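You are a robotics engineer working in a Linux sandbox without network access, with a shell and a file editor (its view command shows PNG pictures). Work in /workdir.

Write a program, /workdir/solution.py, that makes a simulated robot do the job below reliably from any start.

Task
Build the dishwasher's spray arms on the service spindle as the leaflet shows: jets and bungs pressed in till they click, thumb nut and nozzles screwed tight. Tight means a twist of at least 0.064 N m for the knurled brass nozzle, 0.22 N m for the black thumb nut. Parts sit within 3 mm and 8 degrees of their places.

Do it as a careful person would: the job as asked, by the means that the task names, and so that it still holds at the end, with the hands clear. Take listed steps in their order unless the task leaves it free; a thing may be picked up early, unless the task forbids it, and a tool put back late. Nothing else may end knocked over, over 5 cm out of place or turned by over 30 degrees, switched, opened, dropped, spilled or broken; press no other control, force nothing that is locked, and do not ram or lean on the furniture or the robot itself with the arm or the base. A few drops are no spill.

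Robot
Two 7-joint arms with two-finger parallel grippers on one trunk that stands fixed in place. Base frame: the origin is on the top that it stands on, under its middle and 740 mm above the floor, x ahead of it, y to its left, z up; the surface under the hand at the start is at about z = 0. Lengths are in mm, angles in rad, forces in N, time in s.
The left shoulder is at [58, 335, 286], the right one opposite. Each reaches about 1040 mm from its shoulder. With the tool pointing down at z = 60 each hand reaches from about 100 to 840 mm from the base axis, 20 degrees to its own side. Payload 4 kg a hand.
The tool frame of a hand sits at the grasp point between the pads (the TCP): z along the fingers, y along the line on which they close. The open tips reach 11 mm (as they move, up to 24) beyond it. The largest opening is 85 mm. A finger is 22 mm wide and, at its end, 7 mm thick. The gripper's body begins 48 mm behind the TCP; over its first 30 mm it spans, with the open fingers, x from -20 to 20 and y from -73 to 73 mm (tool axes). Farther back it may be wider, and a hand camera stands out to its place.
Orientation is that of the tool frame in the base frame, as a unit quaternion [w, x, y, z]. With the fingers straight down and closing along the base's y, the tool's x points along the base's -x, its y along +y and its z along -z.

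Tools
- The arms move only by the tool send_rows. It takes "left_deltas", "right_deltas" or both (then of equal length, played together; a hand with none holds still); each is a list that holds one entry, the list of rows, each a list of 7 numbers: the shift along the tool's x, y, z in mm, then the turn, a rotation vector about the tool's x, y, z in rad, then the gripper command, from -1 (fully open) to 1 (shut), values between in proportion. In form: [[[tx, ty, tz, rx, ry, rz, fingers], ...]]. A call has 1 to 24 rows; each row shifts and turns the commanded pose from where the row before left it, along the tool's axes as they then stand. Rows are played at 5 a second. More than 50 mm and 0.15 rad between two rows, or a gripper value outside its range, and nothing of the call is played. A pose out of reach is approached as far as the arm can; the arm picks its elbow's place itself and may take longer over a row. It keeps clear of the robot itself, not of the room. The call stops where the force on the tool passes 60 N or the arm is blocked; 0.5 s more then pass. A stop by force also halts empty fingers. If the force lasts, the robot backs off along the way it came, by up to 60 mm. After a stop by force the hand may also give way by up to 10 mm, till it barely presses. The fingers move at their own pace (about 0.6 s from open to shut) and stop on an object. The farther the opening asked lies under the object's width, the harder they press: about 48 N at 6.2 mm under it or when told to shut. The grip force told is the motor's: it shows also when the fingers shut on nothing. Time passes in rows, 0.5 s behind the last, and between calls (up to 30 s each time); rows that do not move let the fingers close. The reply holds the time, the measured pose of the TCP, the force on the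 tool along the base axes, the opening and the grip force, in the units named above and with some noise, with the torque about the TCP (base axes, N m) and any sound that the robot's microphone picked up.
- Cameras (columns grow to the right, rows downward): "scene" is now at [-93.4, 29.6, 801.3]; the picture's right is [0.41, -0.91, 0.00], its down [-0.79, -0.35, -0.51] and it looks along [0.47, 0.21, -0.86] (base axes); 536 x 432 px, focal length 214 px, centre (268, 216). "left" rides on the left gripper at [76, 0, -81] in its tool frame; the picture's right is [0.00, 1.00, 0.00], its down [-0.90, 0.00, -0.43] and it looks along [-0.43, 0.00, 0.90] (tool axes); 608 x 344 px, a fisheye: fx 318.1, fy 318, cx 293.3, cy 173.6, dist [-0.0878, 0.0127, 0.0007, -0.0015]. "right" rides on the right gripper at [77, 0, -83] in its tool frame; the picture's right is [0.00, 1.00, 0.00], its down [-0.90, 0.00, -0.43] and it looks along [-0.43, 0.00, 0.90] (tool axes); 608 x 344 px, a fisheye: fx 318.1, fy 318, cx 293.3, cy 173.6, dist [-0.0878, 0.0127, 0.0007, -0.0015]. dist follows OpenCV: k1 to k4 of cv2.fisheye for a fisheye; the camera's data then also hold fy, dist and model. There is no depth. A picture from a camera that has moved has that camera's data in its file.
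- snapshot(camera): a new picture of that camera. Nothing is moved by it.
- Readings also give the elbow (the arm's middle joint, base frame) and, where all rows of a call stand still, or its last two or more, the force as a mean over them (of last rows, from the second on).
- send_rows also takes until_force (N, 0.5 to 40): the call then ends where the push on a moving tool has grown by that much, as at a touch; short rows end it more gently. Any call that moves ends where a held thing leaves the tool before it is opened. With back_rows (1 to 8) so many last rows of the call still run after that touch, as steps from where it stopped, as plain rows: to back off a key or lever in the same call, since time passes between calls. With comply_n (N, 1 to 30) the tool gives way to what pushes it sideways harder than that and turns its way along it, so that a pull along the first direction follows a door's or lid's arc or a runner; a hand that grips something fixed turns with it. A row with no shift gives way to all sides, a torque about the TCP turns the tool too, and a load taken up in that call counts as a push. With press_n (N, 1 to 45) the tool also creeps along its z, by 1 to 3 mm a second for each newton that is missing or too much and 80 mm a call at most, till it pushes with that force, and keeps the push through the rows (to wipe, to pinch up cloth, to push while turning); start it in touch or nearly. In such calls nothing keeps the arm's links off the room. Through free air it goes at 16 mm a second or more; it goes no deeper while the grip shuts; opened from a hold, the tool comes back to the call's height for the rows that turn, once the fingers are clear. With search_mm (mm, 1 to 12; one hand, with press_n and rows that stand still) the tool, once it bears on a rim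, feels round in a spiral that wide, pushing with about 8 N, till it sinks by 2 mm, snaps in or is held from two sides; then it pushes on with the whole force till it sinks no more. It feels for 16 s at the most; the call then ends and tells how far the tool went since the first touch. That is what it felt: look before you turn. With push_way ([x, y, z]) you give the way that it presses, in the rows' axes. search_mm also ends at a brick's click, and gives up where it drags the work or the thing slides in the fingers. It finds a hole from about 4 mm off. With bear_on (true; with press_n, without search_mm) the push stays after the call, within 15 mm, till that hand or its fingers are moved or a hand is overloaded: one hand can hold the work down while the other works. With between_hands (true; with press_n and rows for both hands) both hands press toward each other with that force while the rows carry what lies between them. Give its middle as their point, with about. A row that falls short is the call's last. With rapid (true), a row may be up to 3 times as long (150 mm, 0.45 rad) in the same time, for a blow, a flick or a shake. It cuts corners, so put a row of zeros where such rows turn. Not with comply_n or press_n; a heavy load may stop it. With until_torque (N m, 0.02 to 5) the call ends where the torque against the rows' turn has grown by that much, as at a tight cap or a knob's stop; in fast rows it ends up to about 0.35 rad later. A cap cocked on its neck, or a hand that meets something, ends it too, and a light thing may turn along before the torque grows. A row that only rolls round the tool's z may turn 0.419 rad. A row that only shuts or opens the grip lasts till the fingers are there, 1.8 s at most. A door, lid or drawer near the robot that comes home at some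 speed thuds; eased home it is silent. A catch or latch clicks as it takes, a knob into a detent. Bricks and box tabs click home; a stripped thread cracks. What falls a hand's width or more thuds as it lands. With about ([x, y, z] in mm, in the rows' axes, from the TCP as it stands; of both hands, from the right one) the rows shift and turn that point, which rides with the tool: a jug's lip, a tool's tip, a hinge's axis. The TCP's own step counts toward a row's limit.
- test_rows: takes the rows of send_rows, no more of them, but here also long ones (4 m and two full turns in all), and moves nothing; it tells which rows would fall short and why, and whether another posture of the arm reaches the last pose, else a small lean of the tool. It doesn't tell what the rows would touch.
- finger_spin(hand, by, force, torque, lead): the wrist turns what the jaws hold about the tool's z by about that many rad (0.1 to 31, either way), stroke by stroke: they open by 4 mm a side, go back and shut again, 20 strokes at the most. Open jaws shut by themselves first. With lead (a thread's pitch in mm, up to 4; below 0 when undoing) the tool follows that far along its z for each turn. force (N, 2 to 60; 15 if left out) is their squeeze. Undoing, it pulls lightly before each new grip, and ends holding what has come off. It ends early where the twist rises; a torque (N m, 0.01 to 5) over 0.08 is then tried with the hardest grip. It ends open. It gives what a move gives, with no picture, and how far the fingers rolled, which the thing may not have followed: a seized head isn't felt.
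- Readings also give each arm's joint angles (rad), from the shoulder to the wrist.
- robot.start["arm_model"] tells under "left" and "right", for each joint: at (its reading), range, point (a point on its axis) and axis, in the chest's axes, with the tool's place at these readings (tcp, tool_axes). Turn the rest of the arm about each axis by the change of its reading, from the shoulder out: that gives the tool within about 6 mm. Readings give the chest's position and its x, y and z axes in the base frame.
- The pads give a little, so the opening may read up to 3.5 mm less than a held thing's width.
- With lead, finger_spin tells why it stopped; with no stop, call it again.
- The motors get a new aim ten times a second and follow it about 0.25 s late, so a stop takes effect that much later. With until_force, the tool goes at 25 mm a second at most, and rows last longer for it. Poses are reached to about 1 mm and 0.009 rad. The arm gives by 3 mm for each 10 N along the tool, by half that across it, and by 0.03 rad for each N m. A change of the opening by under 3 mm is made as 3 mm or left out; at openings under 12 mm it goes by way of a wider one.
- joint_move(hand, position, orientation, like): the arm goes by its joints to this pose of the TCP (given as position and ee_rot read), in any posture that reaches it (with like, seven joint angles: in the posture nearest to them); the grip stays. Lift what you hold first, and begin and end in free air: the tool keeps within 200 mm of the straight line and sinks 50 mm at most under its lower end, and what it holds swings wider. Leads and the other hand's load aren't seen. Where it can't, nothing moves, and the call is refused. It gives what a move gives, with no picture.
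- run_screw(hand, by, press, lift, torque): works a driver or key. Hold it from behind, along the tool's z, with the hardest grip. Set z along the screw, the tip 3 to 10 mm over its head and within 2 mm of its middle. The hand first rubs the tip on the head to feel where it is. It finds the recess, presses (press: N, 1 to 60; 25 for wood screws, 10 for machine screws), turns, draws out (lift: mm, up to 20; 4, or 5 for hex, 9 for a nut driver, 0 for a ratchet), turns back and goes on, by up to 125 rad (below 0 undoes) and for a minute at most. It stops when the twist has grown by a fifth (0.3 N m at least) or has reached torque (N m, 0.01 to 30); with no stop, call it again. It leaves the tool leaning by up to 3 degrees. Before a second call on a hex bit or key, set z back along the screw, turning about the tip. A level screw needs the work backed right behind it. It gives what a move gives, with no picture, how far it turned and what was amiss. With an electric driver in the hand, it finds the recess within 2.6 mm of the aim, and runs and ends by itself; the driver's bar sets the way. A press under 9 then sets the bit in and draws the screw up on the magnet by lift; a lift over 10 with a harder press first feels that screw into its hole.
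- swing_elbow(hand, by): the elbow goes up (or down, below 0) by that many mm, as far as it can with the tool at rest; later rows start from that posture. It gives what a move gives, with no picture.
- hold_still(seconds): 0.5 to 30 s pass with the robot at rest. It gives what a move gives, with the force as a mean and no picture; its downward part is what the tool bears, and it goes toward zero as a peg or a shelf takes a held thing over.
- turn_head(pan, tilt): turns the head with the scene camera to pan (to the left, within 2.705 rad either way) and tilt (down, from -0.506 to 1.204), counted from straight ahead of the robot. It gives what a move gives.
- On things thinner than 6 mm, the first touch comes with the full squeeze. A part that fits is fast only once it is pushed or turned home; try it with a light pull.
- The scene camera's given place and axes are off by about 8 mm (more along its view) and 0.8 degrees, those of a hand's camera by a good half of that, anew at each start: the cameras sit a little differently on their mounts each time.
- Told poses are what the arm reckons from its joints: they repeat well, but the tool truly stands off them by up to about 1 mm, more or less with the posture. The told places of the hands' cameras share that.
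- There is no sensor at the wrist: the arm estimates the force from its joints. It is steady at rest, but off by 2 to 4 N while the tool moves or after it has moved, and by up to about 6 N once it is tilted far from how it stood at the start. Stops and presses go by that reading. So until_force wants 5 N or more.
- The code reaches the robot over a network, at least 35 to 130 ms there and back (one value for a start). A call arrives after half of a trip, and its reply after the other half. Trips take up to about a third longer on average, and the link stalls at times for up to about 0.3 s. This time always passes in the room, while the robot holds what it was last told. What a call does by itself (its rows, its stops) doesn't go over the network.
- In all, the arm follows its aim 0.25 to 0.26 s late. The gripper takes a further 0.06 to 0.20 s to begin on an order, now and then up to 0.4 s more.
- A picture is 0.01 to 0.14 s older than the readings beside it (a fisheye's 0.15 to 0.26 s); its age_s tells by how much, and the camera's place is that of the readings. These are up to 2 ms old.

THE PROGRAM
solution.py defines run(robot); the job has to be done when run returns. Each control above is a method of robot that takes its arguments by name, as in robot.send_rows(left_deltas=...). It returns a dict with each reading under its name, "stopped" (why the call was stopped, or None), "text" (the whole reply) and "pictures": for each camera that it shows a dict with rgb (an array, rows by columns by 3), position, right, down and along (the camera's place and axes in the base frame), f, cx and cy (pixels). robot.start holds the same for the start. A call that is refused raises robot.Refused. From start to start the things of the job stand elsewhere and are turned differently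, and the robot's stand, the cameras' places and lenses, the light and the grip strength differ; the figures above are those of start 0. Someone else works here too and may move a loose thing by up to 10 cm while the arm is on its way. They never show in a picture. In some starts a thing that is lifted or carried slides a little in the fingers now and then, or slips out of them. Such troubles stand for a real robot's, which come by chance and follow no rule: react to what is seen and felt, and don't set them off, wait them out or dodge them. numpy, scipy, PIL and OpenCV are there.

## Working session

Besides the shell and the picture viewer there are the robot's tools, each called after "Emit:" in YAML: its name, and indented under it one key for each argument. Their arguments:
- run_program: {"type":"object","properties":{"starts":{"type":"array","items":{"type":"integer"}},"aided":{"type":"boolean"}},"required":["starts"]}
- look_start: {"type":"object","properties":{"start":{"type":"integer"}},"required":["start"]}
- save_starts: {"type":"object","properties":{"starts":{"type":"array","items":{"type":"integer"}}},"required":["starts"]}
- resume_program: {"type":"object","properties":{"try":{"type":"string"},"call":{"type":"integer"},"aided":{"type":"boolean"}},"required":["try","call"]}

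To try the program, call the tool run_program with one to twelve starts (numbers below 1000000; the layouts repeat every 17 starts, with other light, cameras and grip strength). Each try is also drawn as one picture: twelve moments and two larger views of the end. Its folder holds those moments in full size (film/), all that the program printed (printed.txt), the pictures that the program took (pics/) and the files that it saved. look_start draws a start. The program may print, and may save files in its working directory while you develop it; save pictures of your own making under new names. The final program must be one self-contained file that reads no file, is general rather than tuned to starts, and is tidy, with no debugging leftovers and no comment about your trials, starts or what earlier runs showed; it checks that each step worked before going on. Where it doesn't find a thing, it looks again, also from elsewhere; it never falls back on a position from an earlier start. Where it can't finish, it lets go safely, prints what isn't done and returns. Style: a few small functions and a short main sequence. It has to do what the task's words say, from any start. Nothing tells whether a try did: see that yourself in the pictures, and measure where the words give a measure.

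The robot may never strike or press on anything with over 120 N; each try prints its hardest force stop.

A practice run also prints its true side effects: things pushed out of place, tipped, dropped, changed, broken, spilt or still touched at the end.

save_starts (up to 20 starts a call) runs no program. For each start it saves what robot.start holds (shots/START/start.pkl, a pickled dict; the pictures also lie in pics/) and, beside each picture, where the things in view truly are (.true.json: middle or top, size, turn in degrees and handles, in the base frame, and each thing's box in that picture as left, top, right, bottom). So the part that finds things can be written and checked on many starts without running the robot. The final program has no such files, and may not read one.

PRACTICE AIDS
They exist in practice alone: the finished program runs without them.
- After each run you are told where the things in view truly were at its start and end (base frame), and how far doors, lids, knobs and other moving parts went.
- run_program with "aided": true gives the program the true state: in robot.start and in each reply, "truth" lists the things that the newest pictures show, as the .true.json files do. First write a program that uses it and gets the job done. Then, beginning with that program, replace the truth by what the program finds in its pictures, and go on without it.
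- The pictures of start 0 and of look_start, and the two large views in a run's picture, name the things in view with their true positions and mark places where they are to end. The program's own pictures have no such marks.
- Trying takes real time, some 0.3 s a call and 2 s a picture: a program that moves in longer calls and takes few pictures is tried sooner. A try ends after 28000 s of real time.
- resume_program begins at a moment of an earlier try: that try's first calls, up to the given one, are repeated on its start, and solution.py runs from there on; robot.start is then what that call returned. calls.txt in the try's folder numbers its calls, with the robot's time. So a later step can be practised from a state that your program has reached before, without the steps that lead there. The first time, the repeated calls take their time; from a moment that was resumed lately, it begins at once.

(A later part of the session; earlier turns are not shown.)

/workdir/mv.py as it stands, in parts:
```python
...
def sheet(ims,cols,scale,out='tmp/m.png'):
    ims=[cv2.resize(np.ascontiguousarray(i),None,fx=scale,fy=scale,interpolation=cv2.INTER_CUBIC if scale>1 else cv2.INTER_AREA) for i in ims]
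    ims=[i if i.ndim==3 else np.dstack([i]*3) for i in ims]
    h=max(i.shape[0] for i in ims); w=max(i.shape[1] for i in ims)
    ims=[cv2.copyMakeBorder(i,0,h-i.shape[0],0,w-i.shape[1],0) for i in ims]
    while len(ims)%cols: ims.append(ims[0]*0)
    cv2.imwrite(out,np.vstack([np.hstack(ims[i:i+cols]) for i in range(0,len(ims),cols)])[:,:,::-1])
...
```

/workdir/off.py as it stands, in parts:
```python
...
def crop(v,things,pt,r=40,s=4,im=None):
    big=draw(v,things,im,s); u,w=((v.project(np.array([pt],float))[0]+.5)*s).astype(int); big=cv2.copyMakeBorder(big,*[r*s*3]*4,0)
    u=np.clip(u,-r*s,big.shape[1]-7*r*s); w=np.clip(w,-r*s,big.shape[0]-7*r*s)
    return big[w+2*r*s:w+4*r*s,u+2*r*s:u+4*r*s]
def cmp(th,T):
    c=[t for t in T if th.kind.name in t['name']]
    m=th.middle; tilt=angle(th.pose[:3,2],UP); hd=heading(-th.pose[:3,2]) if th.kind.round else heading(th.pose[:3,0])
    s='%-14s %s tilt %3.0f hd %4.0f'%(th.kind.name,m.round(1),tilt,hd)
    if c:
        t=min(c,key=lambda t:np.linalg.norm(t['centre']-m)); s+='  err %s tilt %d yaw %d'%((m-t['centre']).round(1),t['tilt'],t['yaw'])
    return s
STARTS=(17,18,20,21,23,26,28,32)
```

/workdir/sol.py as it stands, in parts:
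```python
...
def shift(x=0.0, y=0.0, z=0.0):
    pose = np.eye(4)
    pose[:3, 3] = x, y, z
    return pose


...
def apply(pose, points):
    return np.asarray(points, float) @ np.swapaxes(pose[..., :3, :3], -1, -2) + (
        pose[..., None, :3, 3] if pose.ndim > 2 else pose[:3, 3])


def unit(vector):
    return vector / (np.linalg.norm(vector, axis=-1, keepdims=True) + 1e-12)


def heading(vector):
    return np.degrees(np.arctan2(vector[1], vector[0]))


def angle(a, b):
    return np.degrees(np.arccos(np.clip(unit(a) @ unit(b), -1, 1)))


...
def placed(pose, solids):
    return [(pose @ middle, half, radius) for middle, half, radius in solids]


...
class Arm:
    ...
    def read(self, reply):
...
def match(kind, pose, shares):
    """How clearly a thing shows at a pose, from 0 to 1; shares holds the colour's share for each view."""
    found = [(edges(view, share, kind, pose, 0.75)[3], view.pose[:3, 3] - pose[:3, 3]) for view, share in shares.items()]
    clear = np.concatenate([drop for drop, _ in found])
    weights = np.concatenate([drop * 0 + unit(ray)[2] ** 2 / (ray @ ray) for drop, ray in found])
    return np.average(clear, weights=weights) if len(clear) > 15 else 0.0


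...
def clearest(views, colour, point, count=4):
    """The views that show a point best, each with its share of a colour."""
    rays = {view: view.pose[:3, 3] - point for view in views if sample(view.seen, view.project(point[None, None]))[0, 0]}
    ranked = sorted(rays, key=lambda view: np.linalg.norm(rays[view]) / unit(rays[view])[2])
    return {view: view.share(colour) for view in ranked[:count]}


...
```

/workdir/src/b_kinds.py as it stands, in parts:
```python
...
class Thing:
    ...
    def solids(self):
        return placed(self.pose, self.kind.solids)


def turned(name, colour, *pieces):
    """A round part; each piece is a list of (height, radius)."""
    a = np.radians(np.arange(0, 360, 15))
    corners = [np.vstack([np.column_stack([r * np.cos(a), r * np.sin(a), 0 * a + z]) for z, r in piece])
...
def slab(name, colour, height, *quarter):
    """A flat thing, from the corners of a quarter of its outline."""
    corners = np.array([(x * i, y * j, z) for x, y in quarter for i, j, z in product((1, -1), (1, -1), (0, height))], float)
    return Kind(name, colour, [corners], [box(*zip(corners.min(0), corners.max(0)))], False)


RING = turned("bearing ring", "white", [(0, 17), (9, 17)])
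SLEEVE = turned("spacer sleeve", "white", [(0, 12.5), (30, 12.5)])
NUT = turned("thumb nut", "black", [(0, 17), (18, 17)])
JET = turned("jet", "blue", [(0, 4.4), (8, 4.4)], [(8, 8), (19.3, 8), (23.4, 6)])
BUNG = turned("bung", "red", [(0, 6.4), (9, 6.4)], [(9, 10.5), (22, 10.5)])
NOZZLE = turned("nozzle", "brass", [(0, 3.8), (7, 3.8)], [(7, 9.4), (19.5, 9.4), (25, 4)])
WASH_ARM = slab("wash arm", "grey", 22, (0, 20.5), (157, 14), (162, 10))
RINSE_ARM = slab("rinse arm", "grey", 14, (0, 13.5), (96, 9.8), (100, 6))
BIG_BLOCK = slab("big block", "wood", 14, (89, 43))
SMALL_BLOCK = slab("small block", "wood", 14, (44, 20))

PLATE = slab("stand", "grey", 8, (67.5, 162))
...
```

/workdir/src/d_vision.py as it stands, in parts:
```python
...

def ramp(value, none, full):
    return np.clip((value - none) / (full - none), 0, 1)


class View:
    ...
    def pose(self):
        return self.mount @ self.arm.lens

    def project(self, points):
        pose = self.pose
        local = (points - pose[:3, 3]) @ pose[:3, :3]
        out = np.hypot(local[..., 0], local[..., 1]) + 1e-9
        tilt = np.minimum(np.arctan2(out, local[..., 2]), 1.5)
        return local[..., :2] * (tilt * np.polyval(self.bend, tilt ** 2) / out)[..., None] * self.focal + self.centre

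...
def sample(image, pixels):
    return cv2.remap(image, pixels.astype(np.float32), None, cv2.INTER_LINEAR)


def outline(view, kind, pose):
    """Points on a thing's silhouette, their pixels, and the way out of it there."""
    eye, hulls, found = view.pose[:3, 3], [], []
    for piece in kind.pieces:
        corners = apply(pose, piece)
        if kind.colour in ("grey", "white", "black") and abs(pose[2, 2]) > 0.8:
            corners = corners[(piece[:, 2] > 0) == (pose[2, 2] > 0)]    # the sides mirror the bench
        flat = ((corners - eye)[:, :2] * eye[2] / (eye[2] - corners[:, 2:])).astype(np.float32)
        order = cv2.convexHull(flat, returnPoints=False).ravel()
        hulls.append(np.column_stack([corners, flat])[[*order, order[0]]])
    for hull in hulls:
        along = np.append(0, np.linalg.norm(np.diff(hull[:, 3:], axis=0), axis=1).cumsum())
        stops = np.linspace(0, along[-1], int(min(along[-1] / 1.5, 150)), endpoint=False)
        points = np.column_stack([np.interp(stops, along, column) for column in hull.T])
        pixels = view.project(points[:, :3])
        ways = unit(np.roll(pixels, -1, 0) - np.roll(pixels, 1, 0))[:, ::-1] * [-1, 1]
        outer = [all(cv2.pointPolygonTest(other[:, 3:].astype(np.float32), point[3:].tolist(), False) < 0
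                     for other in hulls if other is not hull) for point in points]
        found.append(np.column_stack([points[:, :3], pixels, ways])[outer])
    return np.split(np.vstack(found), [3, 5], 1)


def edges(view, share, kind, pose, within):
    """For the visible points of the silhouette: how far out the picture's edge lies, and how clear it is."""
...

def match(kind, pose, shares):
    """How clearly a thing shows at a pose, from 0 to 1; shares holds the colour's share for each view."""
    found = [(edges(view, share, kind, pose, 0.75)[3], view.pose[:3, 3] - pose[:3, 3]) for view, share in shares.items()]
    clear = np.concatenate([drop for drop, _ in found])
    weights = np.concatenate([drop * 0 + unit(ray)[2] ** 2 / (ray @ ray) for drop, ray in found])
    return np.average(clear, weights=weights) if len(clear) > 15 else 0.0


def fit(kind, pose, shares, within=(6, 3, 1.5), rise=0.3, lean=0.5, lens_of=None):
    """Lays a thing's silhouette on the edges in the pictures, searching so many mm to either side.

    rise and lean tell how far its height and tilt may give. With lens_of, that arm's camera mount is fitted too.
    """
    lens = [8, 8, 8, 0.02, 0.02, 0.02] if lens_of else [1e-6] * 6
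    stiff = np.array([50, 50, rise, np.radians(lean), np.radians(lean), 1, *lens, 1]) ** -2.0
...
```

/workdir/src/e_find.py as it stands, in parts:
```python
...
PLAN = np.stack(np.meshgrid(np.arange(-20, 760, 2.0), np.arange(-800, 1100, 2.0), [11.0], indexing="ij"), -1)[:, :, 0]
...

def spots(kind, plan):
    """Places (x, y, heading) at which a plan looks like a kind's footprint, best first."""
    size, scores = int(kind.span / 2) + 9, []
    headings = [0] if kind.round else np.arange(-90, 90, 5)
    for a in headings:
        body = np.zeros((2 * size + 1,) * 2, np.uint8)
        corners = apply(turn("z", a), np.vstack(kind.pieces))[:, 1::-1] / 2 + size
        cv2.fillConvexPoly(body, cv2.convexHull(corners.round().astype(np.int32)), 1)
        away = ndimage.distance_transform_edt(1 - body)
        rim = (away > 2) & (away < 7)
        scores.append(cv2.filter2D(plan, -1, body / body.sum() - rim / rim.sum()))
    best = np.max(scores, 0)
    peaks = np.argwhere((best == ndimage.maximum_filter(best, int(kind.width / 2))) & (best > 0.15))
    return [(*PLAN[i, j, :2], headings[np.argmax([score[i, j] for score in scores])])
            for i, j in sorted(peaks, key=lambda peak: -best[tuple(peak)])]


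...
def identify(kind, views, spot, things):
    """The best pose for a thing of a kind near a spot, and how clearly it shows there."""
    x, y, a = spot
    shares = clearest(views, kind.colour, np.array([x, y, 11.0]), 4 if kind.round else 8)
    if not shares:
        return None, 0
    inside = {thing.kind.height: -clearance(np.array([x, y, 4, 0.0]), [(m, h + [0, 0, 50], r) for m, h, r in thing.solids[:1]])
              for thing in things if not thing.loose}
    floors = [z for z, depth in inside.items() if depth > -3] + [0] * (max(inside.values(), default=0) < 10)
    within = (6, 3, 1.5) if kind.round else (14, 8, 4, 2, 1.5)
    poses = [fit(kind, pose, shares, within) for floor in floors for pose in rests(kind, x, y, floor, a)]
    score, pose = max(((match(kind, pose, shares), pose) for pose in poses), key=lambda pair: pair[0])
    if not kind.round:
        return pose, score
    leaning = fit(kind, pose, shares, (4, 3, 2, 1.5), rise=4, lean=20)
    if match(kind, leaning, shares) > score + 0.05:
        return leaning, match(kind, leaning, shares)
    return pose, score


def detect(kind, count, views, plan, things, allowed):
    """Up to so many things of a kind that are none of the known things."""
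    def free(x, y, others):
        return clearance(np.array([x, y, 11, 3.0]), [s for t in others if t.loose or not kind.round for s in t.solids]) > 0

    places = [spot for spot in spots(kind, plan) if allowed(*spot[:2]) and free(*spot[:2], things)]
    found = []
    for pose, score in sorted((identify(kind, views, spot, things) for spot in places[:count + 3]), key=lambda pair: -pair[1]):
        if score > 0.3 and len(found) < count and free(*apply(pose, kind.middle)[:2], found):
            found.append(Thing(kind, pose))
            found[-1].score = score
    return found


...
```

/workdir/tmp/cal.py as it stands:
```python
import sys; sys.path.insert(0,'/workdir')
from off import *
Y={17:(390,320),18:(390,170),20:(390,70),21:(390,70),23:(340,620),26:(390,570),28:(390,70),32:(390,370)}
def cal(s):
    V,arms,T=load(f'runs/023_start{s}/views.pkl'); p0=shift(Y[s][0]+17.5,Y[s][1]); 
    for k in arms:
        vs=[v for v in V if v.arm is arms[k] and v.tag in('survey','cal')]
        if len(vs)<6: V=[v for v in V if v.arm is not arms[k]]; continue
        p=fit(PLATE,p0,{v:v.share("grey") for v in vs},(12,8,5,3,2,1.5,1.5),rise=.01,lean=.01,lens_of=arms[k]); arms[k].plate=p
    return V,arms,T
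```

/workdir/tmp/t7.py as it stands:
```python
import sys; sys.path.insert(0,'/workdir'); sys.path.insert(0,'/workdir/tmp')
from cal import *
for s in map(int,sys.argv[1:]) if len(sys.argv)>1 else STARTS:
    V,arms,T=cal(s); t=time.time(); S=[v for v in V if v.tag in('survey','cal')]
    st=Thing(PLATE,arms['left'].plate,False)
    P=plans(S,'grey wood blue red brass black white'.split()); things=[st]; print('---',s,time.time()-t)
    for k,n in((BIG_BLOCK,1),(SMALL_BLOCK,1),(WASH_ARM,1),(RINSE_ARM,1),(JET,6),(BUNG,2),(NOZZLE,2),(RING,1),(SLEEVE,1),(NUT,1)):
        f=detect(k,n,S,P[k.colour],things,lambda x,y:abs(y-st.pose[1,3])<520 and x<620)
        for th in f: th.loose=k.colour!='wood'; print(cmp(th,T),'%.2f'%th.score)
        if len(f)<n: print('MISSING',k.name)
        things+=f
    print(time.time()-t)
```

```bash
cd /workdir && python3 - <<'E'
p='src/e_find.py'; s=open(p).read()
a=s.index('    inside = {thing'); b=s.index('    within = ')
s=s[:a]+'''    under = [(thing.kind.height, thing.inside([x, y, 0])) for thing in things if not thing.loose]
    floors = [z for z, depth in under if depth > -3] + ([0] if all(depth < 10 for _, depth in under) else [])
'''+s[b:]
open(p,'w').write(s)
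p='src/b_kinds.py'; s=open(p).read()
s=s.replace('''        return placed(self.pose, self.kind.solids)
''','''        return placed(self.pose, self.kind.solids)

    def inside(self, point):
        """How far within a flat thing's outline a point lies."""
        return (self.kind.size / 2 - np.abs(apply(inv(self.pose), point)))[:2].min()
''')
open(p,'w').write(s)
E
python3 tmp/t7.py
```

```text
--- 17 0.3461730480194092
big block      [338.6 576.2   7.9] tilt   0 hd   -0 0.70
small block    [453.5  95.4   8.2] tilt   0 hd   -0 0.44
wash arm       [244.3 311.4  11.2] tilt   0 hd  -92  err [-0.7  0.4  0.2] tilt 0 yaw -92 0.74
rinse arm      [292.3  27.5   7.4] tilt   0 hd  -21  err [-0.7  0.5  0.4] tilt 0 yaw -21 0.78
jet            [444.1 602.5   8.3] tilt  90 hd  139  err [-0.9  0.5  0.3] tilt 90 yaw 141 0.77
jet            [514.9 487.8   8.3] tilt  90 hd -126  err [-0.1  0.8  0.3] tilt 90 yaw -127 0.75
jet            [247.3 657.8   8.4] tilt  90 hd   -9  err [-1.7  0.8  0.4] tilt 90 yaw -9 0.73
jet            [323.4 358.    8.2] tilt  90 hd   77  err [-1.6 -0.   0.2] tilt 90 yaw 77 0.71
jet            [304.1 261.2   8.3] tilt  90 hd  118  err [-1.9 -0.8  0.3] tilt 90 yaw 116 0.69
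jet            [445.4 381.7  19.7] tilt 180 hd   97  err [1.4 0.7 3.7] tilt 90 yaw -174 0.56
bung           [472.  542.1  11.2] tilt   0 hd  -90  err [-1.   1.1  0.2] tilt 0 yaw -35 0.68
bung           [153.9 381.2  11.5] tilt   0 hd -146  err [-2.1  0.2  0.5] tilt 0 yaw 125 0.68
nozzle         [302.5 189.5   9.5] tilt  90 hd -173  err [-1.5  0.5 -0.5] tilt 90 yaw 9 0.64
nozzle         [405.2 280.5  17.7] tilt  90 hd    4  err [-0.8  0.5 -0.3] tilt 90 yaw -176 0.40
bearing ring   [503.4 -29.8   4.6] tilt   0 hd  -42  err [-1.6  0.2 -0.4] tilt 0 yaw 156 0.84
spacer sleeve  [563.5 453.2  12.3] tilt  90 hd  -92  err [244.5 324.2  -2.7] tilt 0 yaw 95 0.36
thumb nut      [182.  153.2   8.8] tilt   0 hd -134  err [-0.   0.2 -0.2] tilt 0 yaw -86 0.58
4.648615837097168
--- 18 0.6008946895599365
big block      [339.3 425.8   8.7] tilt   0 hd    0 0.74
small block    [455.4 -55.1   8.4] tilt   0 hd    0 0.34
wash arm       [210.3 134.9  11.4] tilt   0 hd  -85  err [0.3 0.9 0.4] tilt 0 yaw -86 0.78
rinse arm      [ 311.7 -192.3    7.2] tilt   0 hd  -90  err [ 0.7 -0.3  0.2] tilt 0 yaw 90 0.77
jet            [294.5 332.4   8.3] tilt  90 hd -122  err [-0.5  1.4  0.3] tilt 90 yaw -122 0.77
jet            [302.1 234.6   8.3] tilt  90 hd  123  err [0.1 0.6 0.3] tilt 90 yaw 123 0.76
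jet            [271.9 543.9   8.4] tilt  90 hd   42  err [-1.1 -0.1  0.4] tilt 90 yaw 40 0.74
jet            [417.4 278.5  16.2] tilt  90 hd   -4  err [-0.6  0.5  0.2] tilt 90 yaw -94 0.69
jet            [425.8  96.3  19.7] tilt 180 hd   35  err [ 0.8 -2.7  3.7] tilt 90 yaw 98 0.62
jet            [438.3 206.2  19.7] tilt 180 hd  -92  err [-2.7 -0.8  3.7] tilt 90 yaw 14 0.62
bung           [188.4 376.3  11.4] tilt   0 hd  147  err [-1.6  1.3  0.4] tilt 0 yaw 110 0.71
bung           [383.9 547.1  11.3] tilt   0 hd -155  err [-0.1  0.1  0.3] tilt 0 yaw -129 0.67
nozzle         [424.1 -25.6  12.5] tilt 180 hd  -22  err [2.1 0.4 3.5] tilt 90 yaw 105 0.66
nozzle         [ 385.6 -222.2   12.2] tilt 180 hd  -53  err [-0.4  0.8  2.2] tilt 90 yaw 164 0.66
bearing ring   [ 395.8 -111.3    4.7] tilt   0 hd  -38  err [ 0.8  0.7 -0.3] tilt 0 yaw -52 0.86
spacer sleeve  [356.5  28.3  11.6] tilt 107 hd  -72  err [ 77.5 -79.7  -3.4] tilt 0 yaw 171 0.37
thumb nut      [317.7 -41.5   8.9] tilt   0 hd  107  err [ 0.7  0.5 -0.1] tilt 0 yaw 148 0.60
4.764403343200684
--- 20 0.589714527130127
big block      [339.4 326.6   7.8] tilt   0 hd   -0 0.70
MISSING small block
wash arm       [170.5 116.5  12. ] tilt   0 hd  -60  err [0.5 0.5 1. ] tilt 0 yaw -60 0.78
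rinse arm      [ 471.6 -315.4    7.4] tilt   0 hd  -83  err [-0.4  0.6  0.4] tilt 0 yaw 97 0.74
jet            [473.1 304.7   8.3] tilt  90 hd  -63  err [-0.9  1.7  0.3] tilt 90 yaw -59 0.79
jet            [464.7 385.5   8.5] tilt  90 hd  123  err [-0.3  0.5  0.5] tilt 90 yaw 125 0.77
jet            [231.9 303.5   8.4] tilt  90 hd  126  err [-1.1  0.5  0.4] tilt 90 yaw 123 0.76
jet            [496.7 197.9   8.2] tilt  90 hd   -3  err [-0.3  0.9  0.2] tilt 90 yaw -4 0.74
jet            [515.9 150.9   8.4] tilt  90 hd  131  err [0.9 0.9 0.4] tilt 90 yaw -138 0.73
jet            [424.5  11.3  19.7] tilt 166 hd   49  err [-0.5 -2.7  3.7] tilt 90 yaw 69 0.65
bung           [156.7 351.9  13.5] tilt  12 hd  145  err [-0.3  0.9  2.5] tilt 0 yaw -125 0.78
bung           [356.  425.1  11.4] tilt   0 hd  -87  err [0.  0.1 0.4] tilt 0 yaw 132 0.69
nozzle         [ 243.5 -193.8   12.6] tilt 180 hd  173  err [1.5 2.2 2.6] tilt 90 yaw 41 0.75
nozzle         [ 403.1 -172.1    9.7] tilt  90 hd  -95  err [0.1 0.9 0.7] tilt 90 yaw 178 0.73
bearing ring   [253.3 -76.2   4.5] tilt   0 hd  162  err [ 0.3  0.8 -0.5] tilt 0 yaw 86 0.77
spacer sleeve  [355.9 -71.4  12.5] tilt 113 hd  -78  err [ -5.1 207.6  -2.5] tilt 0 yaw -112 0.36
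thumb nut      [ 207.  -289.3    8.7] tilt   0 hd -132  err [ 1.   0.7 -0.3] tilt 0 yaw 156 0.58
4.830032825469971
--- 21 0.6498994827270508
big block      [339.6 327.    7.5] tilt   1 hd   -0 0.65
small block    [ 454.5 -155.4    8.3] tilt   0 hd   -0 0.32
wash arm       [148.5 137.4  10.5] tilt   0 hd    7  err [-1.5  0.4 -0.5] tilt 0 yaw 7 0.68
rinse arm      [ 220.4 -163.     6.9] tilt   0 hd  -82  err [-0.6  0.  -0.1] tilt 0 yaw -83 0.74
jet            [307.4 440.9   8.3] tilt  90 hd  -73  err [-0.6  0.9  0.3] tilt 90 yaw -71 0.78
jet            [162.9 253.    8.3] tilt  90 hd  -78  err [-1.1  2.   0.3] tilt 90 yaw -78 0.77
jet            [238.6 219.    8.2] tilt  90 hd  -99  err [-0.4  1.   0.2] tilt 90 yaw -103 0.74
jet            [263.   58.9   8.3] tilt  90 hd   76  err [-1.  -0.1  0.3] tilt 90 yaw 76 0.71
jet            [362.2 227.2  16.4] tilt  90 hd  130  err [0.2 1.2 0.4] tilt 90 yaw 127 0.56
jet            [370.4 116.1  19.7] tilt 180 hd  -56  err [-0.6 -2.9  3.7] tilt 90 yaw 81 0.51
bung           [223.9 377.7  10.8] tilt  90 hd  -14  err [-1.1  2.7  0.8] tilt 90 yaw -105 0.69
bung           [354.7 383.4  11.3] tilt   0 hd  155  err [-0.3  1.4  0.3] tilt 0 yaw 147 0.65
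nozzle         [518.8 158.    9.6] tilt  90 hd    0  err [ 0.8  0.  -0.4] tilt 90 yaw 178 0.74
nozzle         [312.5 -34.3   9.7] tilt  90 hd  133  err [-0.5 -0.3 -0.3] tilt 90 yaw -137 0.68
bearing ring   [134.6  33.7   4.6] tilt   0 hd  163  err [-0.4 -0.3 -0.4] tilt 0 yaw 47 0.70
spacer sleeve  [355.5 -71.4  11.3] tilt 122 hd  -81  err [-126.5  284.6   -3.7] tilt 0 yaw 115 0.40
thumb nut      [156.9 -90.5   9.1] tilt   0 hd -110  err [0.9 0.5 0.1] tilt 0 yaw 170 0.61
5.242950201034546
--- 23 0.5104148387908936
big block      [288.8 875.6   7.7] tilt   0 hd   -0 0.74
small block    [405.3 395.    7.8] tilt   0 hd    0 0.42
wash arm       [102.4 517.4   9.9] tilt   0 hd  -21  err [ 0.4  0.4 -1.1] tilt 0 yaw 159 0.74
rinse arm      [301.  311.    6.6] tilt   0 hd  -92  err [ 1.   0.  -0.4] tilt 0 yaw -92 0.78
jet            [143.3 900.1   8.2] tilt  90 hd  -33  err [-1.7  0.1  0.2] tilt 90 yaw -29 0.80
jet            [431.  864.1   8.2] tilt  90 hd -124  err [-0.   1.1  0.2] tilt 90 yaw -128 0.79
jet            [258.1 650.1   8.2] tilt  90 hd   64  err [ 0.1 -0.9  0.2] tilt 90 yaw 65 0.75
jet            [411.6 687.6  19.6] tilt 180 hd  -77  err [-1.4  2.6  3.6] tilt 90 yaw -60 0.64
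jet            [312.4 572.6  16.4] tilt  90 hd   49  err [-0.6 -0.4  0.4] tilt 90 yaw 49 0.56
jet            [365.8 553.2  16.4] tilt  90 hd  150  err [-0.2 -0.8  0.4] tilt 90 yaw 152 0.56
bung           [164.6 853.7  11.2] tilt   0 hd  140  err [-1.4 -0.3  0.2] tilt 0 yaw 66 0.75
bung           [168.5 773.7  11.1] tilt   0 hd  103  err [-0.5 -0.3  0.1] tilt 0 yaw -9 0.75
nozzle         [372.  715.2  20.5] tilt 180 hd -159  err [-0.   1.2  2.5] tilt 90 yaw 94 0.63
MISSING nozzle
bearing ring   [197.6 679.8   4.4] tilt   0 hd   53  err [-0.4 -0.2 -0.6] tilt 0 yaw -49 0.87
spacer sleeve  [473.3 692.3  14.9] tilt   0 hd   37  err [ 0.3  0.3 -0.1] tilt 0 yaw -57 0.82
thumb nut      [472.  332.9   8.2] tilt   0 hd  124  err [ 0.  -0.1 -0.8] tilt 0 yaw 10 0.66
5.556908369064331
--- 26 0.387523889541626
big block      [339.1 825.8   7.8] tilt   0 hd   -0 0.76
small block    [455.5 344.8   8.6] tilt   0 hd    0 0.42
wash arm       [161.4 670.3  10.5] tilt   0 hd   36  err [ 0.4 -0.7 -0.5] tilt 0 yaw -144 0.65
rinse arm      [400.  187.2   6.8] tilt   0 hd    9  err [-0.  -0.8 -0.2] tilt 0 yaw 9 0.83
jet            [192.8 901.7   8.1] tilt  90 hd   69  err [-1.2  0.7  0.1] tilt 90 yaw 72 0.78
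jet            [505.7 729.2   8.4] tilt  90 hd  -96  err [0.7 0.2 0.4] tilt 90 yaw -96 0.75
jet            [513.6 641.2   8.2] tilt  90 hd  -63  err [-0.4  0.2  0.2] tilt 90 yaw -65 0.74
jet            [577.8 913.5   9.4] tilt  74 hd  105  err [-0.2 -0.5  1.4] tilt 90 yaw 128 0.67
jet            [384.7 621.9  16.3] tilt  90 hd   31  err [-0.3 -0.1  0.3] tilt 90 yaw 31 0.60
jet            [426.1 557.4  19.7] tilt 180 hd   -3  err [-2.9 -1.6  3.7] tilt 90 yaw 23 0.43
bung           [507.  845.6  11.3] tilt   0 hd   92  err [-0.   0.6  0.3] tilt 0 yaw 97 0.71
bung           [508.1 574.4  11.3] tilt   0 hd   33  err [1.1 0.4 0.3] tilt 0 yaw -150 0.58
nozzle         [201.3 452.6   9.5] tilt  90 hd  -32  err [-0.7  0.6 -0.5] tilt 90 yaw 146 0.70
nozzle         [429.4 496.3  20.5] tilt 180 hd   53  err [-0.6 -1.7  2.5] tilt 90 yaw -109 0.48
bearing ring   [296.8 357.3   4.7] tilt   0 hd -119  err [-0.2 -0.7 -0.3] tilt 0 yaw -149 0.87
spacer sleeve  [355.2 440.1  20.5] tilt  90 hd  -90  err [-170.8  108.1    5.5] tilt 0 yaw -143 0.35
thumb nut      [269.5 496.1   8.8] tilt   0 hd -117  err [ 0.5  0.1 -0.2] tilt 0 yaw -50 0.64
4.9618144035339355
--- 28 0.6610500812530518
big block      [339.9 326.3   7.6] tilt   1 hd   -0 0.71
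small block    [ 455.4 -155.1    8.7] tilt   0 hd   -0 0.37
wash arm       [216.3  33.   11.1] tilt   0 hd  -56  err [0.3 0.  0.1] tilt 0 yaw 124 0.77
rinse arm      [ 489.  -262.     7.4] tilt   0 hd  -36  err [1.  0.  0.4] tilt 0 yaw -36 0.78
jet            [194.5 219.9   8.2] tilt  90 hd  -25  err [-0.5  0.9  0.2] tilt 90 yaw -22 0.80
jet            [308.3 241.9   8.4] tilt  90 hd  -45  err [-0.7  0.9  0.4] tilt 90 yaw -43 0.79
jet            [239.8 225.3   8.3] tilt  90 hd -172  err [-1.2  0.3  0.3] tilt 90 yaw -170 0.78
jet            [463.4 354.8   8.3] tilt  90 hd  143  err [-0.6  0.8  0.3] tilt 90 yaw -125 0.76
jet            [383.5 -24.1  16.7] tilt  90 hd   37  err [ 0.5 -0.1  0.7] tilt 90 yaw 37 0.68
jet            [422.9  81.8  16.3] tilt  90 hd -158  err [ 0.9 -0.2  0.3] tilt 90 yaw -158 0.39
bung           [519.3 196.1  11.3] tilt   0 hd   11  err [1.3 0.1 0.3] tilt 0 yaw -175 0.75
bung           [514.1 151.7  11.4] tilt   0 hd   83  err [1.1 0.7 0.4] tilt 0 yaw 83 0.75
nozzle         [ 197.2 -224.3   12.4] tilt 180 hd  127  err [2.2 0.7 2.4] tilt 90 yaw 37 0.79
nozzle         [376.7 118.1  17.9] tilt  90 hd  157  err [ 0.7  0.1 -0.1] tilt 90 yaw -22 0.56
bearing ring   [ 273.8 -221.4    4.9] tilt   0 hd   11  err [ 0.8 -0.4 -0.1] tilt 0 yaw 125 0.78
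spacer sleeve  [355.7 -71.   11.9] tilt 118 hd  -82  err [-9.3 81.  -3.1] tilt 0 yaw 20 0.39
thumb nut      [517.5  86.9   8.7] tilt   0 hd  -60  err [ 0.5 -0.1 -0.3] tilt 0 yaw 134 0.63
5.304866313934326
--- 32 0.4014148712158203
big block      [338.9 625.3   8. ] tilt   0 hd   -0 0.70
small block    [453.8 145.2   8.3] tilt   0 hd   -0 0.45
wash arm       [254.4 370.5  10.7] tilt   0 hd  -90  err [-0.6  0.5 -0.3] tilt 0 yaw -90 0.76
rinse arm      [478.5 -20.2   7.1] tilt   0 hd   25  err [-0.5  0.8  0.1] tilt 0 yaw 25 0.82
jet            [180.9 468.9   8.3] tilt  90 hd  -56  err [-2.1  0.9  0.3] tilt 90 yaw -60 0.77
jet            [539.9 648.9   8.4] tilt  90 hd -177  err [-0.1 -0.1  0.4] tilt 90 yaw -179 0.77
jet            [451.1 571.1   8.3] tilt  90 hd   43  err [-0.9  0.1  0.3] tilt 90 yaw 43 0.76
jet            [146.3 512.2   8.2] tilt  90 hd   83  err [-1.7  0.2  0.2] tilt 90 yaw 78 0.73
jet            [332.5 481.8  11.8] tilt 110 hd  -11  err [-1.5 -0.2  1.8] tilt 112 yaw -153 0.72
jet            [435.7 458.2  16.4] tilt  90 hd   64  err [-1.3  0.2  0.4] tilt 90 yaw 65 0.64
bung           [169.8 380.1  11.5] tilt   0 hd  143  err [-1.2  0.1  0.5] tilt 0 yaw 82 0.70
bung           [522.1 397.8  11.3] tilt   0 hd   26  err [-0.9 -0.2  0.3] tilt 0 yaw -29 0.68
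nozzle         [158.2 288.8   9.6] tilt  90 hd   40  err [-0.8  0.8 -0.4] tilt 90 yaw 38 0.76
nozzle         [504.7 290.3   9.7] tilt  90 hd   49  err [-1.3  0.3 -0.3] tilt 90 yaw -129 0.70
bearing ring   [243.5 166.6   4.8] tilt   0 hd   75  err [-0.5 -0.4 -0.2] tilt 0 yaw 44 0.85
spacer sleeve  [422.3 226.5  13. ] tilt 107 hd -102  err [223.3 -15.5  -2. ] tilt 0 yaw 70 0.36
thumb nut      [371.2 113.4   8.8] tilt   0 hd -123  err [-0.8 -0.6 -0.2] tilt 0 yaw 178 0.67
4.804728031158447
```

```bash
cd /workdir && cat > tmp/t8.py <<'E'
import sys; sys.path.insert(0,'/workdir'); sys.path.insert(0,'/workdir/tmp')
from cal import *
D={s:cal(s) for s in (17,18,21,26,28)}
for nm,off,sizes in (('s',(65,-225),[(44,20,14),(44,18,14),(44,17,14),(42,18,14),(46,18,14),(44,18,16),(44,18,12),(43,17,14),(45,17,14),(44,16,14)]),('b',(-51,256),[(89,43,14),(89,43,16),(89,42,14),(88,43,14),(90,43,14),(89,44,14)])):
  for hx,hy,hz in sizes:
    K=slab('b','wood',hz,(hx,hy)); r=[]
    for s,(V,arms,T) in D.items():
        p0=shift(Y[s][0]+off[0],Y[s][1]+off[1]); sh=clearest(V,'wood',p0[:3,3],8); p=fit(K,p0,sh,(6,3,2,1.5),rise=.01,lean=.01); r.append([match(K,p,sh),*(p-p0)[:2,3]])
    print(nm,hx,hy,hz,np.mean(r,0))
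E
python3 tmp/t8.py
```

```text
s 44 20 14 [ 0.3  -0.06  0.18]
s 44 18 14 [0.52 0.32 0.06]
s 44 17 14 [ 0.51  0.94 -0.06]
s 42 18 14 [ 0.63 -0.05  0.2 ]
s 46 18 14 [0.51 2.43 0.18]
s 44 18 16 [ 0.48  0.11 -0.08]
s 44 18 12 [0.51 0.35 0.1 ]
s 43 17 14 [ 0.56  0.04 -0.12]
s 45 17 14 [0.49 2.29 0.11]
s 44 16 14 [0.42 1.98 0.02]
b 89 43 14 [ 0.63  0.69 -0.55]
b 89 43 16 [ 0.56  0.59 -0.91]
b 89 42 14 [ 0.68  0.79 -0.72]
b 88 43 14 [ 0.64  0.35 -0.53]
b 90 43 14 [ 0.59  0.82 -0.65]
b 89 44 14 [ 0.5   0.47 -0.33]
```

```bash
cd /workdir && python3 - <<'E'
p='src/b_kinds.py'; s=open(p).read()
s=s.replace('(89, 43)','(87.5, 41.5)').replace('(44, 20)','(42, 18)')
open(p,'w').write(s)
p='src/d_vision.py'; s=open(p).read()
a=s.index('def match'); b=s.index('def fit')
s=s[:a]+'''def match(kind, pose, shares):
    """How clearly a thing shows at a pose, from 0 to 1; shares holds the colour's share for each view."""
    clear, weights = [], []
    for view, share in shares.items():
        _, _, miss, drop = edges(view, share, kind, pose, 2.5)
        ray = view.pose[:3, 3] - pose[:3, 3]
        if len(miss) > 10:
            glare = np.clip(np.median(miss), -1.25, 0.5)
            clear += list(ramp(drop, 0.1, 0.65) * np.exp(-(miss - glare) ** 2))
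            weights += [unit(ray)[2] ** 2 / (ray @ ray)] * len(miss)
    return np.average(clear, weights=weights) if len(clear) > 15 else 0.0


'''+s[b:]
open(p,'w').write(s)
p='src/e_find.py'; s=open(p).read()
a=s.index('PLAN = '); b=s.index('def spots')
s=s[:a]+'''PLAN = np.stack(np.meshgrid(np.arange(-20, 760, 2.0), np.arange(-800, 1100, 2.0), [0], indexing="ij"), -1)[:, :, 0]


def plan_of(kind, views):
    """Where on the bench a kind's colour lies, as seen from above."""
    total, weights, level = 0, 0.02, PLAN + UP * (kind.height if kind.colour in MIRRORING else 11)
    for view in views:
        pixels = view.project(level)
        weight = sample(view.seen, pixels) * unit(view.pose[:3, 3] - level)[..., 2].astype(np.float32) ** 4
        total, weights = total + weight * sample(view.share(kind.colour), pixels), weights + weight
    return total / weights


'''+s[b:]
s=s.replace('def detect(kind, count, views, plan, things, allowed)','def detect(kind, count, views, things, allowed)').replace('spots(kind, plan) if','spots(kind, plan_of(kind, views)) if')
s=s.replace('if t.loose or not kind.round for s','if t.loose or not kind.round or kind.colour in MIRRORING for s')
s=s.replace("score, pose = max(((match(kind, pose, shares), pose)","score, pose = max(((match(kind, pose, shares) - 0.08 * (pose[2, 2] < -0.8), pose)")
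open(p,'w').write(s)
p='src/d_vision.py'; s=open(p).read()
s=s.replace('kind.colour in ("grey", "white", "black")','kind.colour in MIRRORING').replace('    # the sides mirror the bench','')
s=s.replace('''def ramp(''','''MIRRORING = ("grey", "white", "black")      # the sides of such things take on the green of the bench


def ramp(''',1)
open(p,'w').write(s)
E
cat > tmp/t7.py <<'E'
import sys; sys.path.insert(0,'/workdir'); sys.path.insert(0,'/workdir/tmp')
from cal import *
for s in map(int,sys.argv[1:]) if len(sys.argv)>1 else STARTS:
    V,arms,T=cal(s); t=time.time(); S=[v for v in V if v.tag in('survey','cal')]
    st=Thing(PLATE,arms['left'].plate,False); things=[st]; print('---',s); sc=[]
    for k,n in((BIG_BLOCK,1),(SMALL_BLOCK,1),(WASH_ARM,1),(RINSE_ARM,1),(JET,6),(BUNG,2),(NOZZLE,2),(RING,1),(SLEEVE,1),(NUT,1)):
        f=detect(k,n,S,things,lambda x,y:abs(y-st.pose[1,3])<520 and x<620)
        for th in f:
            th.loose=k.colour!='wood'; sc.append(round(float(th.score),2))
            if th.loose:
                tr=min([x for x in T if k.name in x['name']],key=lambda x:np.linalg.norm(x['centre']-th.middle))
                if np.linalg.norm(tr['centre']-th.middle)>2.4 or abs(angle(th.pose[:3,2],UP)-tr['tilt'])>8: print(cmp(th,T),'%.2f'%th.score)
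        if len(f)<n: print('MISSING',k.name)
        things+=f
    print(sc,time.time()-t)
E
python3 tmp/t7.py
```

```text
--- 17
jet            [247.8 657.   10.3] tilt  91 hd  -11  err [-1.2 -0.   2.3] tilt 90 yaw -9 0.84
jet            [305.  261.7  10.2] tilt  90 hd  113  err [-1.  -0.3  2.2] tilt 90 yaw 116 0.83
jet            [323.7 358.2  10.8] tilt  88 hd   76  err [-1.3  0.2  2.8] tilt 90 yaw 77 0.82
jet            [443.  381.4  18.2] tilt  93 hd -174  err [-1.   0.4  2.2] tilt 90 yaw -174 0.69
bung           [154.6 381.5  13.9] tilt   5 hd -165  err [-1.4  0.5  2.9] tilt 0 yaw 125 0.89
[0.85, 0.91, 0.88, 0.86, 0.84, 0.84, 0.83, 0.82, 0.8, 0.69, 0.89, 0.81, 0.67, 0.63, 0.98, 0.93, 0.85] 7.374497413635254
--- 18
jet            [425.5  99.   17.8] tilt  81 hd   99  err [ 0.5 -0.   1.8] tilt 90 yaw 98 0.81
nozzle         [423.8 -25.3  12.4] tilt   0 hd  173  err [1.8 0.7 3.4] tilt 90 yaw 105 0.63
[0.93, 0.77, 0.93, 0.85, 0.89, 0.88, 0.81, 0.81, 0.79, 0.75, 0.91, 0.82, 0.74, 0.63, 0.96, 0.92, 0.81] 11.461335182189941
--- 20
jet            [232.8 302.7  10.5] tilt  84 hd  124  err [-0.2 -0.3  2.5] tilt 90 yaw 123 0.92
jet            [473.4 303.6  10.4] tilt  96 hd  -61  err [-0.6  0.6  2.4] tilt 90 yaw -59 0.91
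jet            [496.7 197.1   9.8] tilt  81 hd    1  err [-0.3  0.1  1.8] tilt 90 yaw -4 0.86
bung           [156.7 351.9  13.5] tilt  12 hd  145  err [-0.3  0.9  2.5] tilt 0 yaw -125 0.93
nozzle         [ 243.9 -193.4   12.5] tilt   0 hd  -52  err [1.9 2.6 2.5] tilt 90 yaw 41 0.79
[0.85, 0.62, 0.8, 0.89, 0.92, 0.91, 0.89, 0.86, 0.79, 0.73, 0.93, 0.9, 0.82, 0.79, 0.84, 0.9, 0.91] 9.640163660049438
--- 21
jet            [164.3 252.3  11. ] tilt  98 hd  -72  err [0.3 1.3 3. ] tilt 90 yaw -78 0.90
jet            [239.4 218.4  10.6] tilt  89 hd -101  err [0.4 0.4 2.6] tilt 90 yaw -103 0.85
bung           [225.  375.8  13.2] tilt  97 hd  -21  err [-0.   0.8  3.2] tilt 90 yaw -105 0.83
bung           [354.4 383.8  12.4] tilt  16 hd  101  err [-0.6  1.8  1.4] tilt 0 yaw 147 0.78
[0.75, 0.68, 0.73, 0.83, 0.9, 0.85, 0.84, 0.74, 0.63, 0.55, 0.83, 0.78, 0.77, 0.74, 0.86, 0.95, 0.77] 10.185702562332153
--- 23
[0.88, 0.86, 0.84, 0.84, 0.9, 0.87, 0.82, 0.82, 0.81, 0.75, 0.84, 0.84, 0.78, 0.34, 0.91, 0.93, 0.88] 7.8447980880737305
--- 26
jet            [193.9 901.   10. ] tilt  80 hd   79  err [-0.1 -0.   2. ] tilt 90 yaw 72 0.91
jet            [577.8 913.5   9.4] tilt  74 hd  105  err [-0.2 -0.5  1.4] tilt 90 yaw 128 0.78
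[0.84, 0.91, 0.77, 0.9, 0.91, 0.91, 0.79, 0.78, 0.71, 0.58, 0.85, 0.73, 0.82, 0.72, 0.96, 0.96, 0.86] 7.479285955429077
--- 28
jet            [195.2 219.6   9.8] tilt  99 hd  -23  err [0.2 0.6 1.8] tilt 90 yaw -22 0.91
jet            [240.4 224.7   9.6] tilt  81 hd -172  err [-0.6 -0.3  1.6] tilt 90 yaw -170 0.88
jet            [463.6 353.8  10. ] tilt  81 hd  142  err [-0.4 -0.2  2. ] tilt 90 yaw -125 0.88
jet            [422.8  82.3  18.6] tilt  89 hd -158  err [0.8 0.3 2.6] tilt 90 yaw -158 0.63
[0.88, 0.79, 0.9, 0.83, 0.91, 0.89, 0.88, 0.88, 0.86, 0.63, 0.83, 0.79, 0.83, 0.78, 0.92, 0.93, 0.9] 9.237691640853882
--- 32
jet            [181.9 468.5  10.3] tilt  98 hd  -55  err [-1.1  0.5  2.3] tilt 90 yaw -60 0.90
jet            [451.  570.8  10.1] tilt  81 hd   44  err [-1.  -0.2  2.1] tilt 90 yaw 43 0.87
jet            [539.7 648.6  10.4] tilt  95 hd -177  err [-0.3 -0.4  2.4] tilt 90 yaw -179 0.86
jet            [147.5 511.8  10.2] tilt  79 hd   87  err [-0.5 -0.2  2.2] tilt 90 yaw 78 0.85
bung           [170.3 380.6  13.4] tilt   5 hd  177  err [-0.7  0.6  2.4] tilt 0 yaw 82 0.93
[0.89, 0.91, 0.9, 0.94, 0.9, 0.87, 0.86, 0.85, 0.8, 0.77, 0.93, 0.76, 0.83, 0.79, 0.96, 0.95, 0.92] 6.91552734375
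```

```bash
cd /workdir && python3 - <<'E'
p='src/e_find.py'; s=open(p).read()
s=s.replace("if match(kind, leaning, shares) > score + 0.05:","if angle(leaning[:3, 2], pose[:3, 2]) > 10 and match(kind, leaning, shares) > score + 0.12:")
open(p,'w').write(s)
E
cat > tmp/t9.py <<'E'
import sys; sys.path.insert(0,'/workdir'); sys.path.insert(0,'/workdir/tmp')
from cal import *
KS={k.name:k for k in(JET,BUNG,NOZZLE,RING,SLEEVE,NUT,RINSE_ARM,WASH_ARM)}
out=[]; E={}
for s in map(int,sys.argv[1:]) if len(sys.argv)>1 else STARTS:
    V,arms,T=cal(s); things=[Thing(PLATE,arms['left'].plate,False)]+[Thing(k,shift(Y[s][0]+a,Y[s][1]+b),False) for k,a,b in((BIG_BLOCK,-51,256),(SMALL_BLOCK,65,-225))]
    for i,v in enumerate(V):
        if v.tag.startswith('top'):
            k=[k for n,k in KS.items() if n in v.t['name']][0]; c=np.array(v.t['centre'],float)
            tt=[t for t in V[i+1].truth+v.truth if t['name']==v.t['name']]; t=min(tt,key=lambda t:np.linalg.norm(t['centre']-c)) if tt else v.t
            if np.linalg.norm(t['centre']-c)>5: print(s,'moved',t['name'],c,t['centre']); continue
            p,sc=identify(k,[v,V[i+1]],(c[0]+1.5,c[1]-1,t['yaw']+2),things)
            if p is None: print(s,'unseen',t); continue
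            th=Thing(k,p); e=th.middle-t['centre']; tilt=angle(p[:3,2],UP); away=unit((c-V[i+1].pose[:3,3])[:2])
            dy=(heading(-p[:3,2] if k.round else p[:3,0])-t['yaw']+45)%90-45
            E.setdefault(k.name,[]).append([e[:2]@away,np.cross([*away,0],e)[2],e[2],sc,dy*(t['tilt']>80 or not k.round)])
            if np.linalg.norm(e)>1.8 or abs(tilt-t['tilt'])>8 or sc<.65:
                print(s,cmp(th,[t]),'%.2f'%sc)
                for w in (v,V[i+1]): out+=[crop(w,[(k,p)],c,30,3),crop(w,[(k,p)],c,30,3,np.dstack([(w.share(k.colour)*255).astype(np.uint8)]*3))]
for k,e in E.items(): print(k,len(e),np.mean(e,0),np.std(e,0))
if out: sheet(out,8,1)
E
python3 tmp/t9.py
```

```text
17 jet            [323.1 358.3   8. ] tilt  90 hd   76  err [-1.9  0.3  0. ] tilt 90 yaw 77 0.84
17 nozzle         [405.2 279.2  17.4] tilt  90 hd    4  err [-0.8 -0.8 -0.6] tilt 90 yaw -176 0.64
18 jet            [417.  278.   17.7] tilt 106 hd   -8  err [-1.  -0.   1.7] tilt 90 yaw -94 0.90
20 jet            [472.4 305.    8. ] tilt  90 hd  -59  err [-1.6  2.  -0. ] tilt 90 yaw -59 0.86
20 jet            [513.  149.2   8. ] tilt  90 hd  130  err [-2.  -0.8  0. ] tilt 90 yaw -138 0.79
20 jet            [424.8  11.6  16. ] tilt  90 hd   69  err [-0.2 -2.4  0. ] tilt 90 yaw 69 0.82
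20 jet            [497.4 197.4   9. ] tilt  75 hd   -3  err [0.4 0.4 1. ] tilt 90 yaw -4 0.87
20 bung           [357.4 423.7  11. ] tilt   0 hd  -84  err [ 1.4 -1.3 -0. ] tilt 0 yaw 132 0.95
21 jet            [262.2  58.8   8.1] tilt  90 hd   76  err [-1.8 -0.2  0.1] tilt 90 yaw 76 0.82
21 nozzle         [314.  -35.7   9.5] tilt  90 hd  133  err [ 1.  -1.7 -0.5] tilt 90 yaw -137 0.82
23 rinse arm      [301.3 309.7   7. ] tilt   0 hd  -92  err [ 1.3 -1.3 -0. ] tilt 0 yaw -92 0.80
23 jet            [143.5 898.8  10.3] tilt 104 hd  -29  err [-1.5 -1.2  2.3] tilt 90 yaw -29 0.86
23 jet            [412.2 686.8  16. ] tilt  90 hd  -60  err [-0.8  1.8 -0. ] tilt 90 yaw -60 0.80
26 spacer sleeve  [525.2 333.4  15. ] tilt   0 hd  113  err [-0.8  1.4  0. ] tilt 0 yaw -143 0.27
28 jet            [240.2 223.2   8. ] tilt  90 hd -170  err [-0.8 -1.8 -0. ] tilt 90 yaw -170 0.84
28 jet            [462.5 355.    8. ] tilt  90 hd  145  err [-1.5  1.  -0. ] tilt 90 yaw -125 0.83
28 nozzle         [377.6 119.4  17.4] tilt  90 hd  157  err [ 1.6  1.4 -0.6] tilt 90 yaw -22 0.85
28 spacer sleeve  [ 365.3 -152.2   15. ] tilt   0 hd  145  err [ 0.3 -0.2  0. ] tilt 0 yaw 20 0.27
32 jet            [434.7 458.4  16.1] tilt  90 hd   65  err [-2.3  0.4  0.1] tilt 90 yaw 65 0.83
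32 jet            [543.5 648.4  11.7] tilt   0 hd  -26  err [ 3.5 -0.6  3.7] tilt 90 yaw -179 0.68
32 jet            [332.8 480.6   8. ] tilt  90 hd  -13  err [-1.2 -1.4 -2. ] tilt 112 yaw -153 0.61
32 nozzle         [503.6 291.3   9.4] tilt  90 hd   51  err [-2.4  1.3 -0.6] tilt 90 yaw -129 0.86
spacer sleeve 7 [0.75 0.79 0.03 0.71 0.  ] [0.59 0.44 0.02 0.28 0.  ]
rinse arm 7 [ 0.67  0.26 -0.09  0.85  0.09] [0.76 0.82 0.06 0.05 0.23]
jet 40 [ 1.17  0.5   0.18  0.8  -1.82] [0.91 0.54 0.8  0.06 7.51]
bung 10 [ 0.81  0.47 -0.01  0.85  0.  ] [0.72 0.56 0.03 0.04 0.  ]
nozzle 13 [ 1.15  0.65 -0.43  0.79 -0.25] [0.72 0.58 0.36 0.06 0.62]
bearing ring 5 [ 0.89  0.28 -0.45  0.91  0.  ] [0.46 0.33 0.04 0.04 0.  ]
thumb nut 6 [ 0.08  0.38 -0.03  0.75  0.  ] [0.48 0.47 0.05 0.04 0.  ]
```

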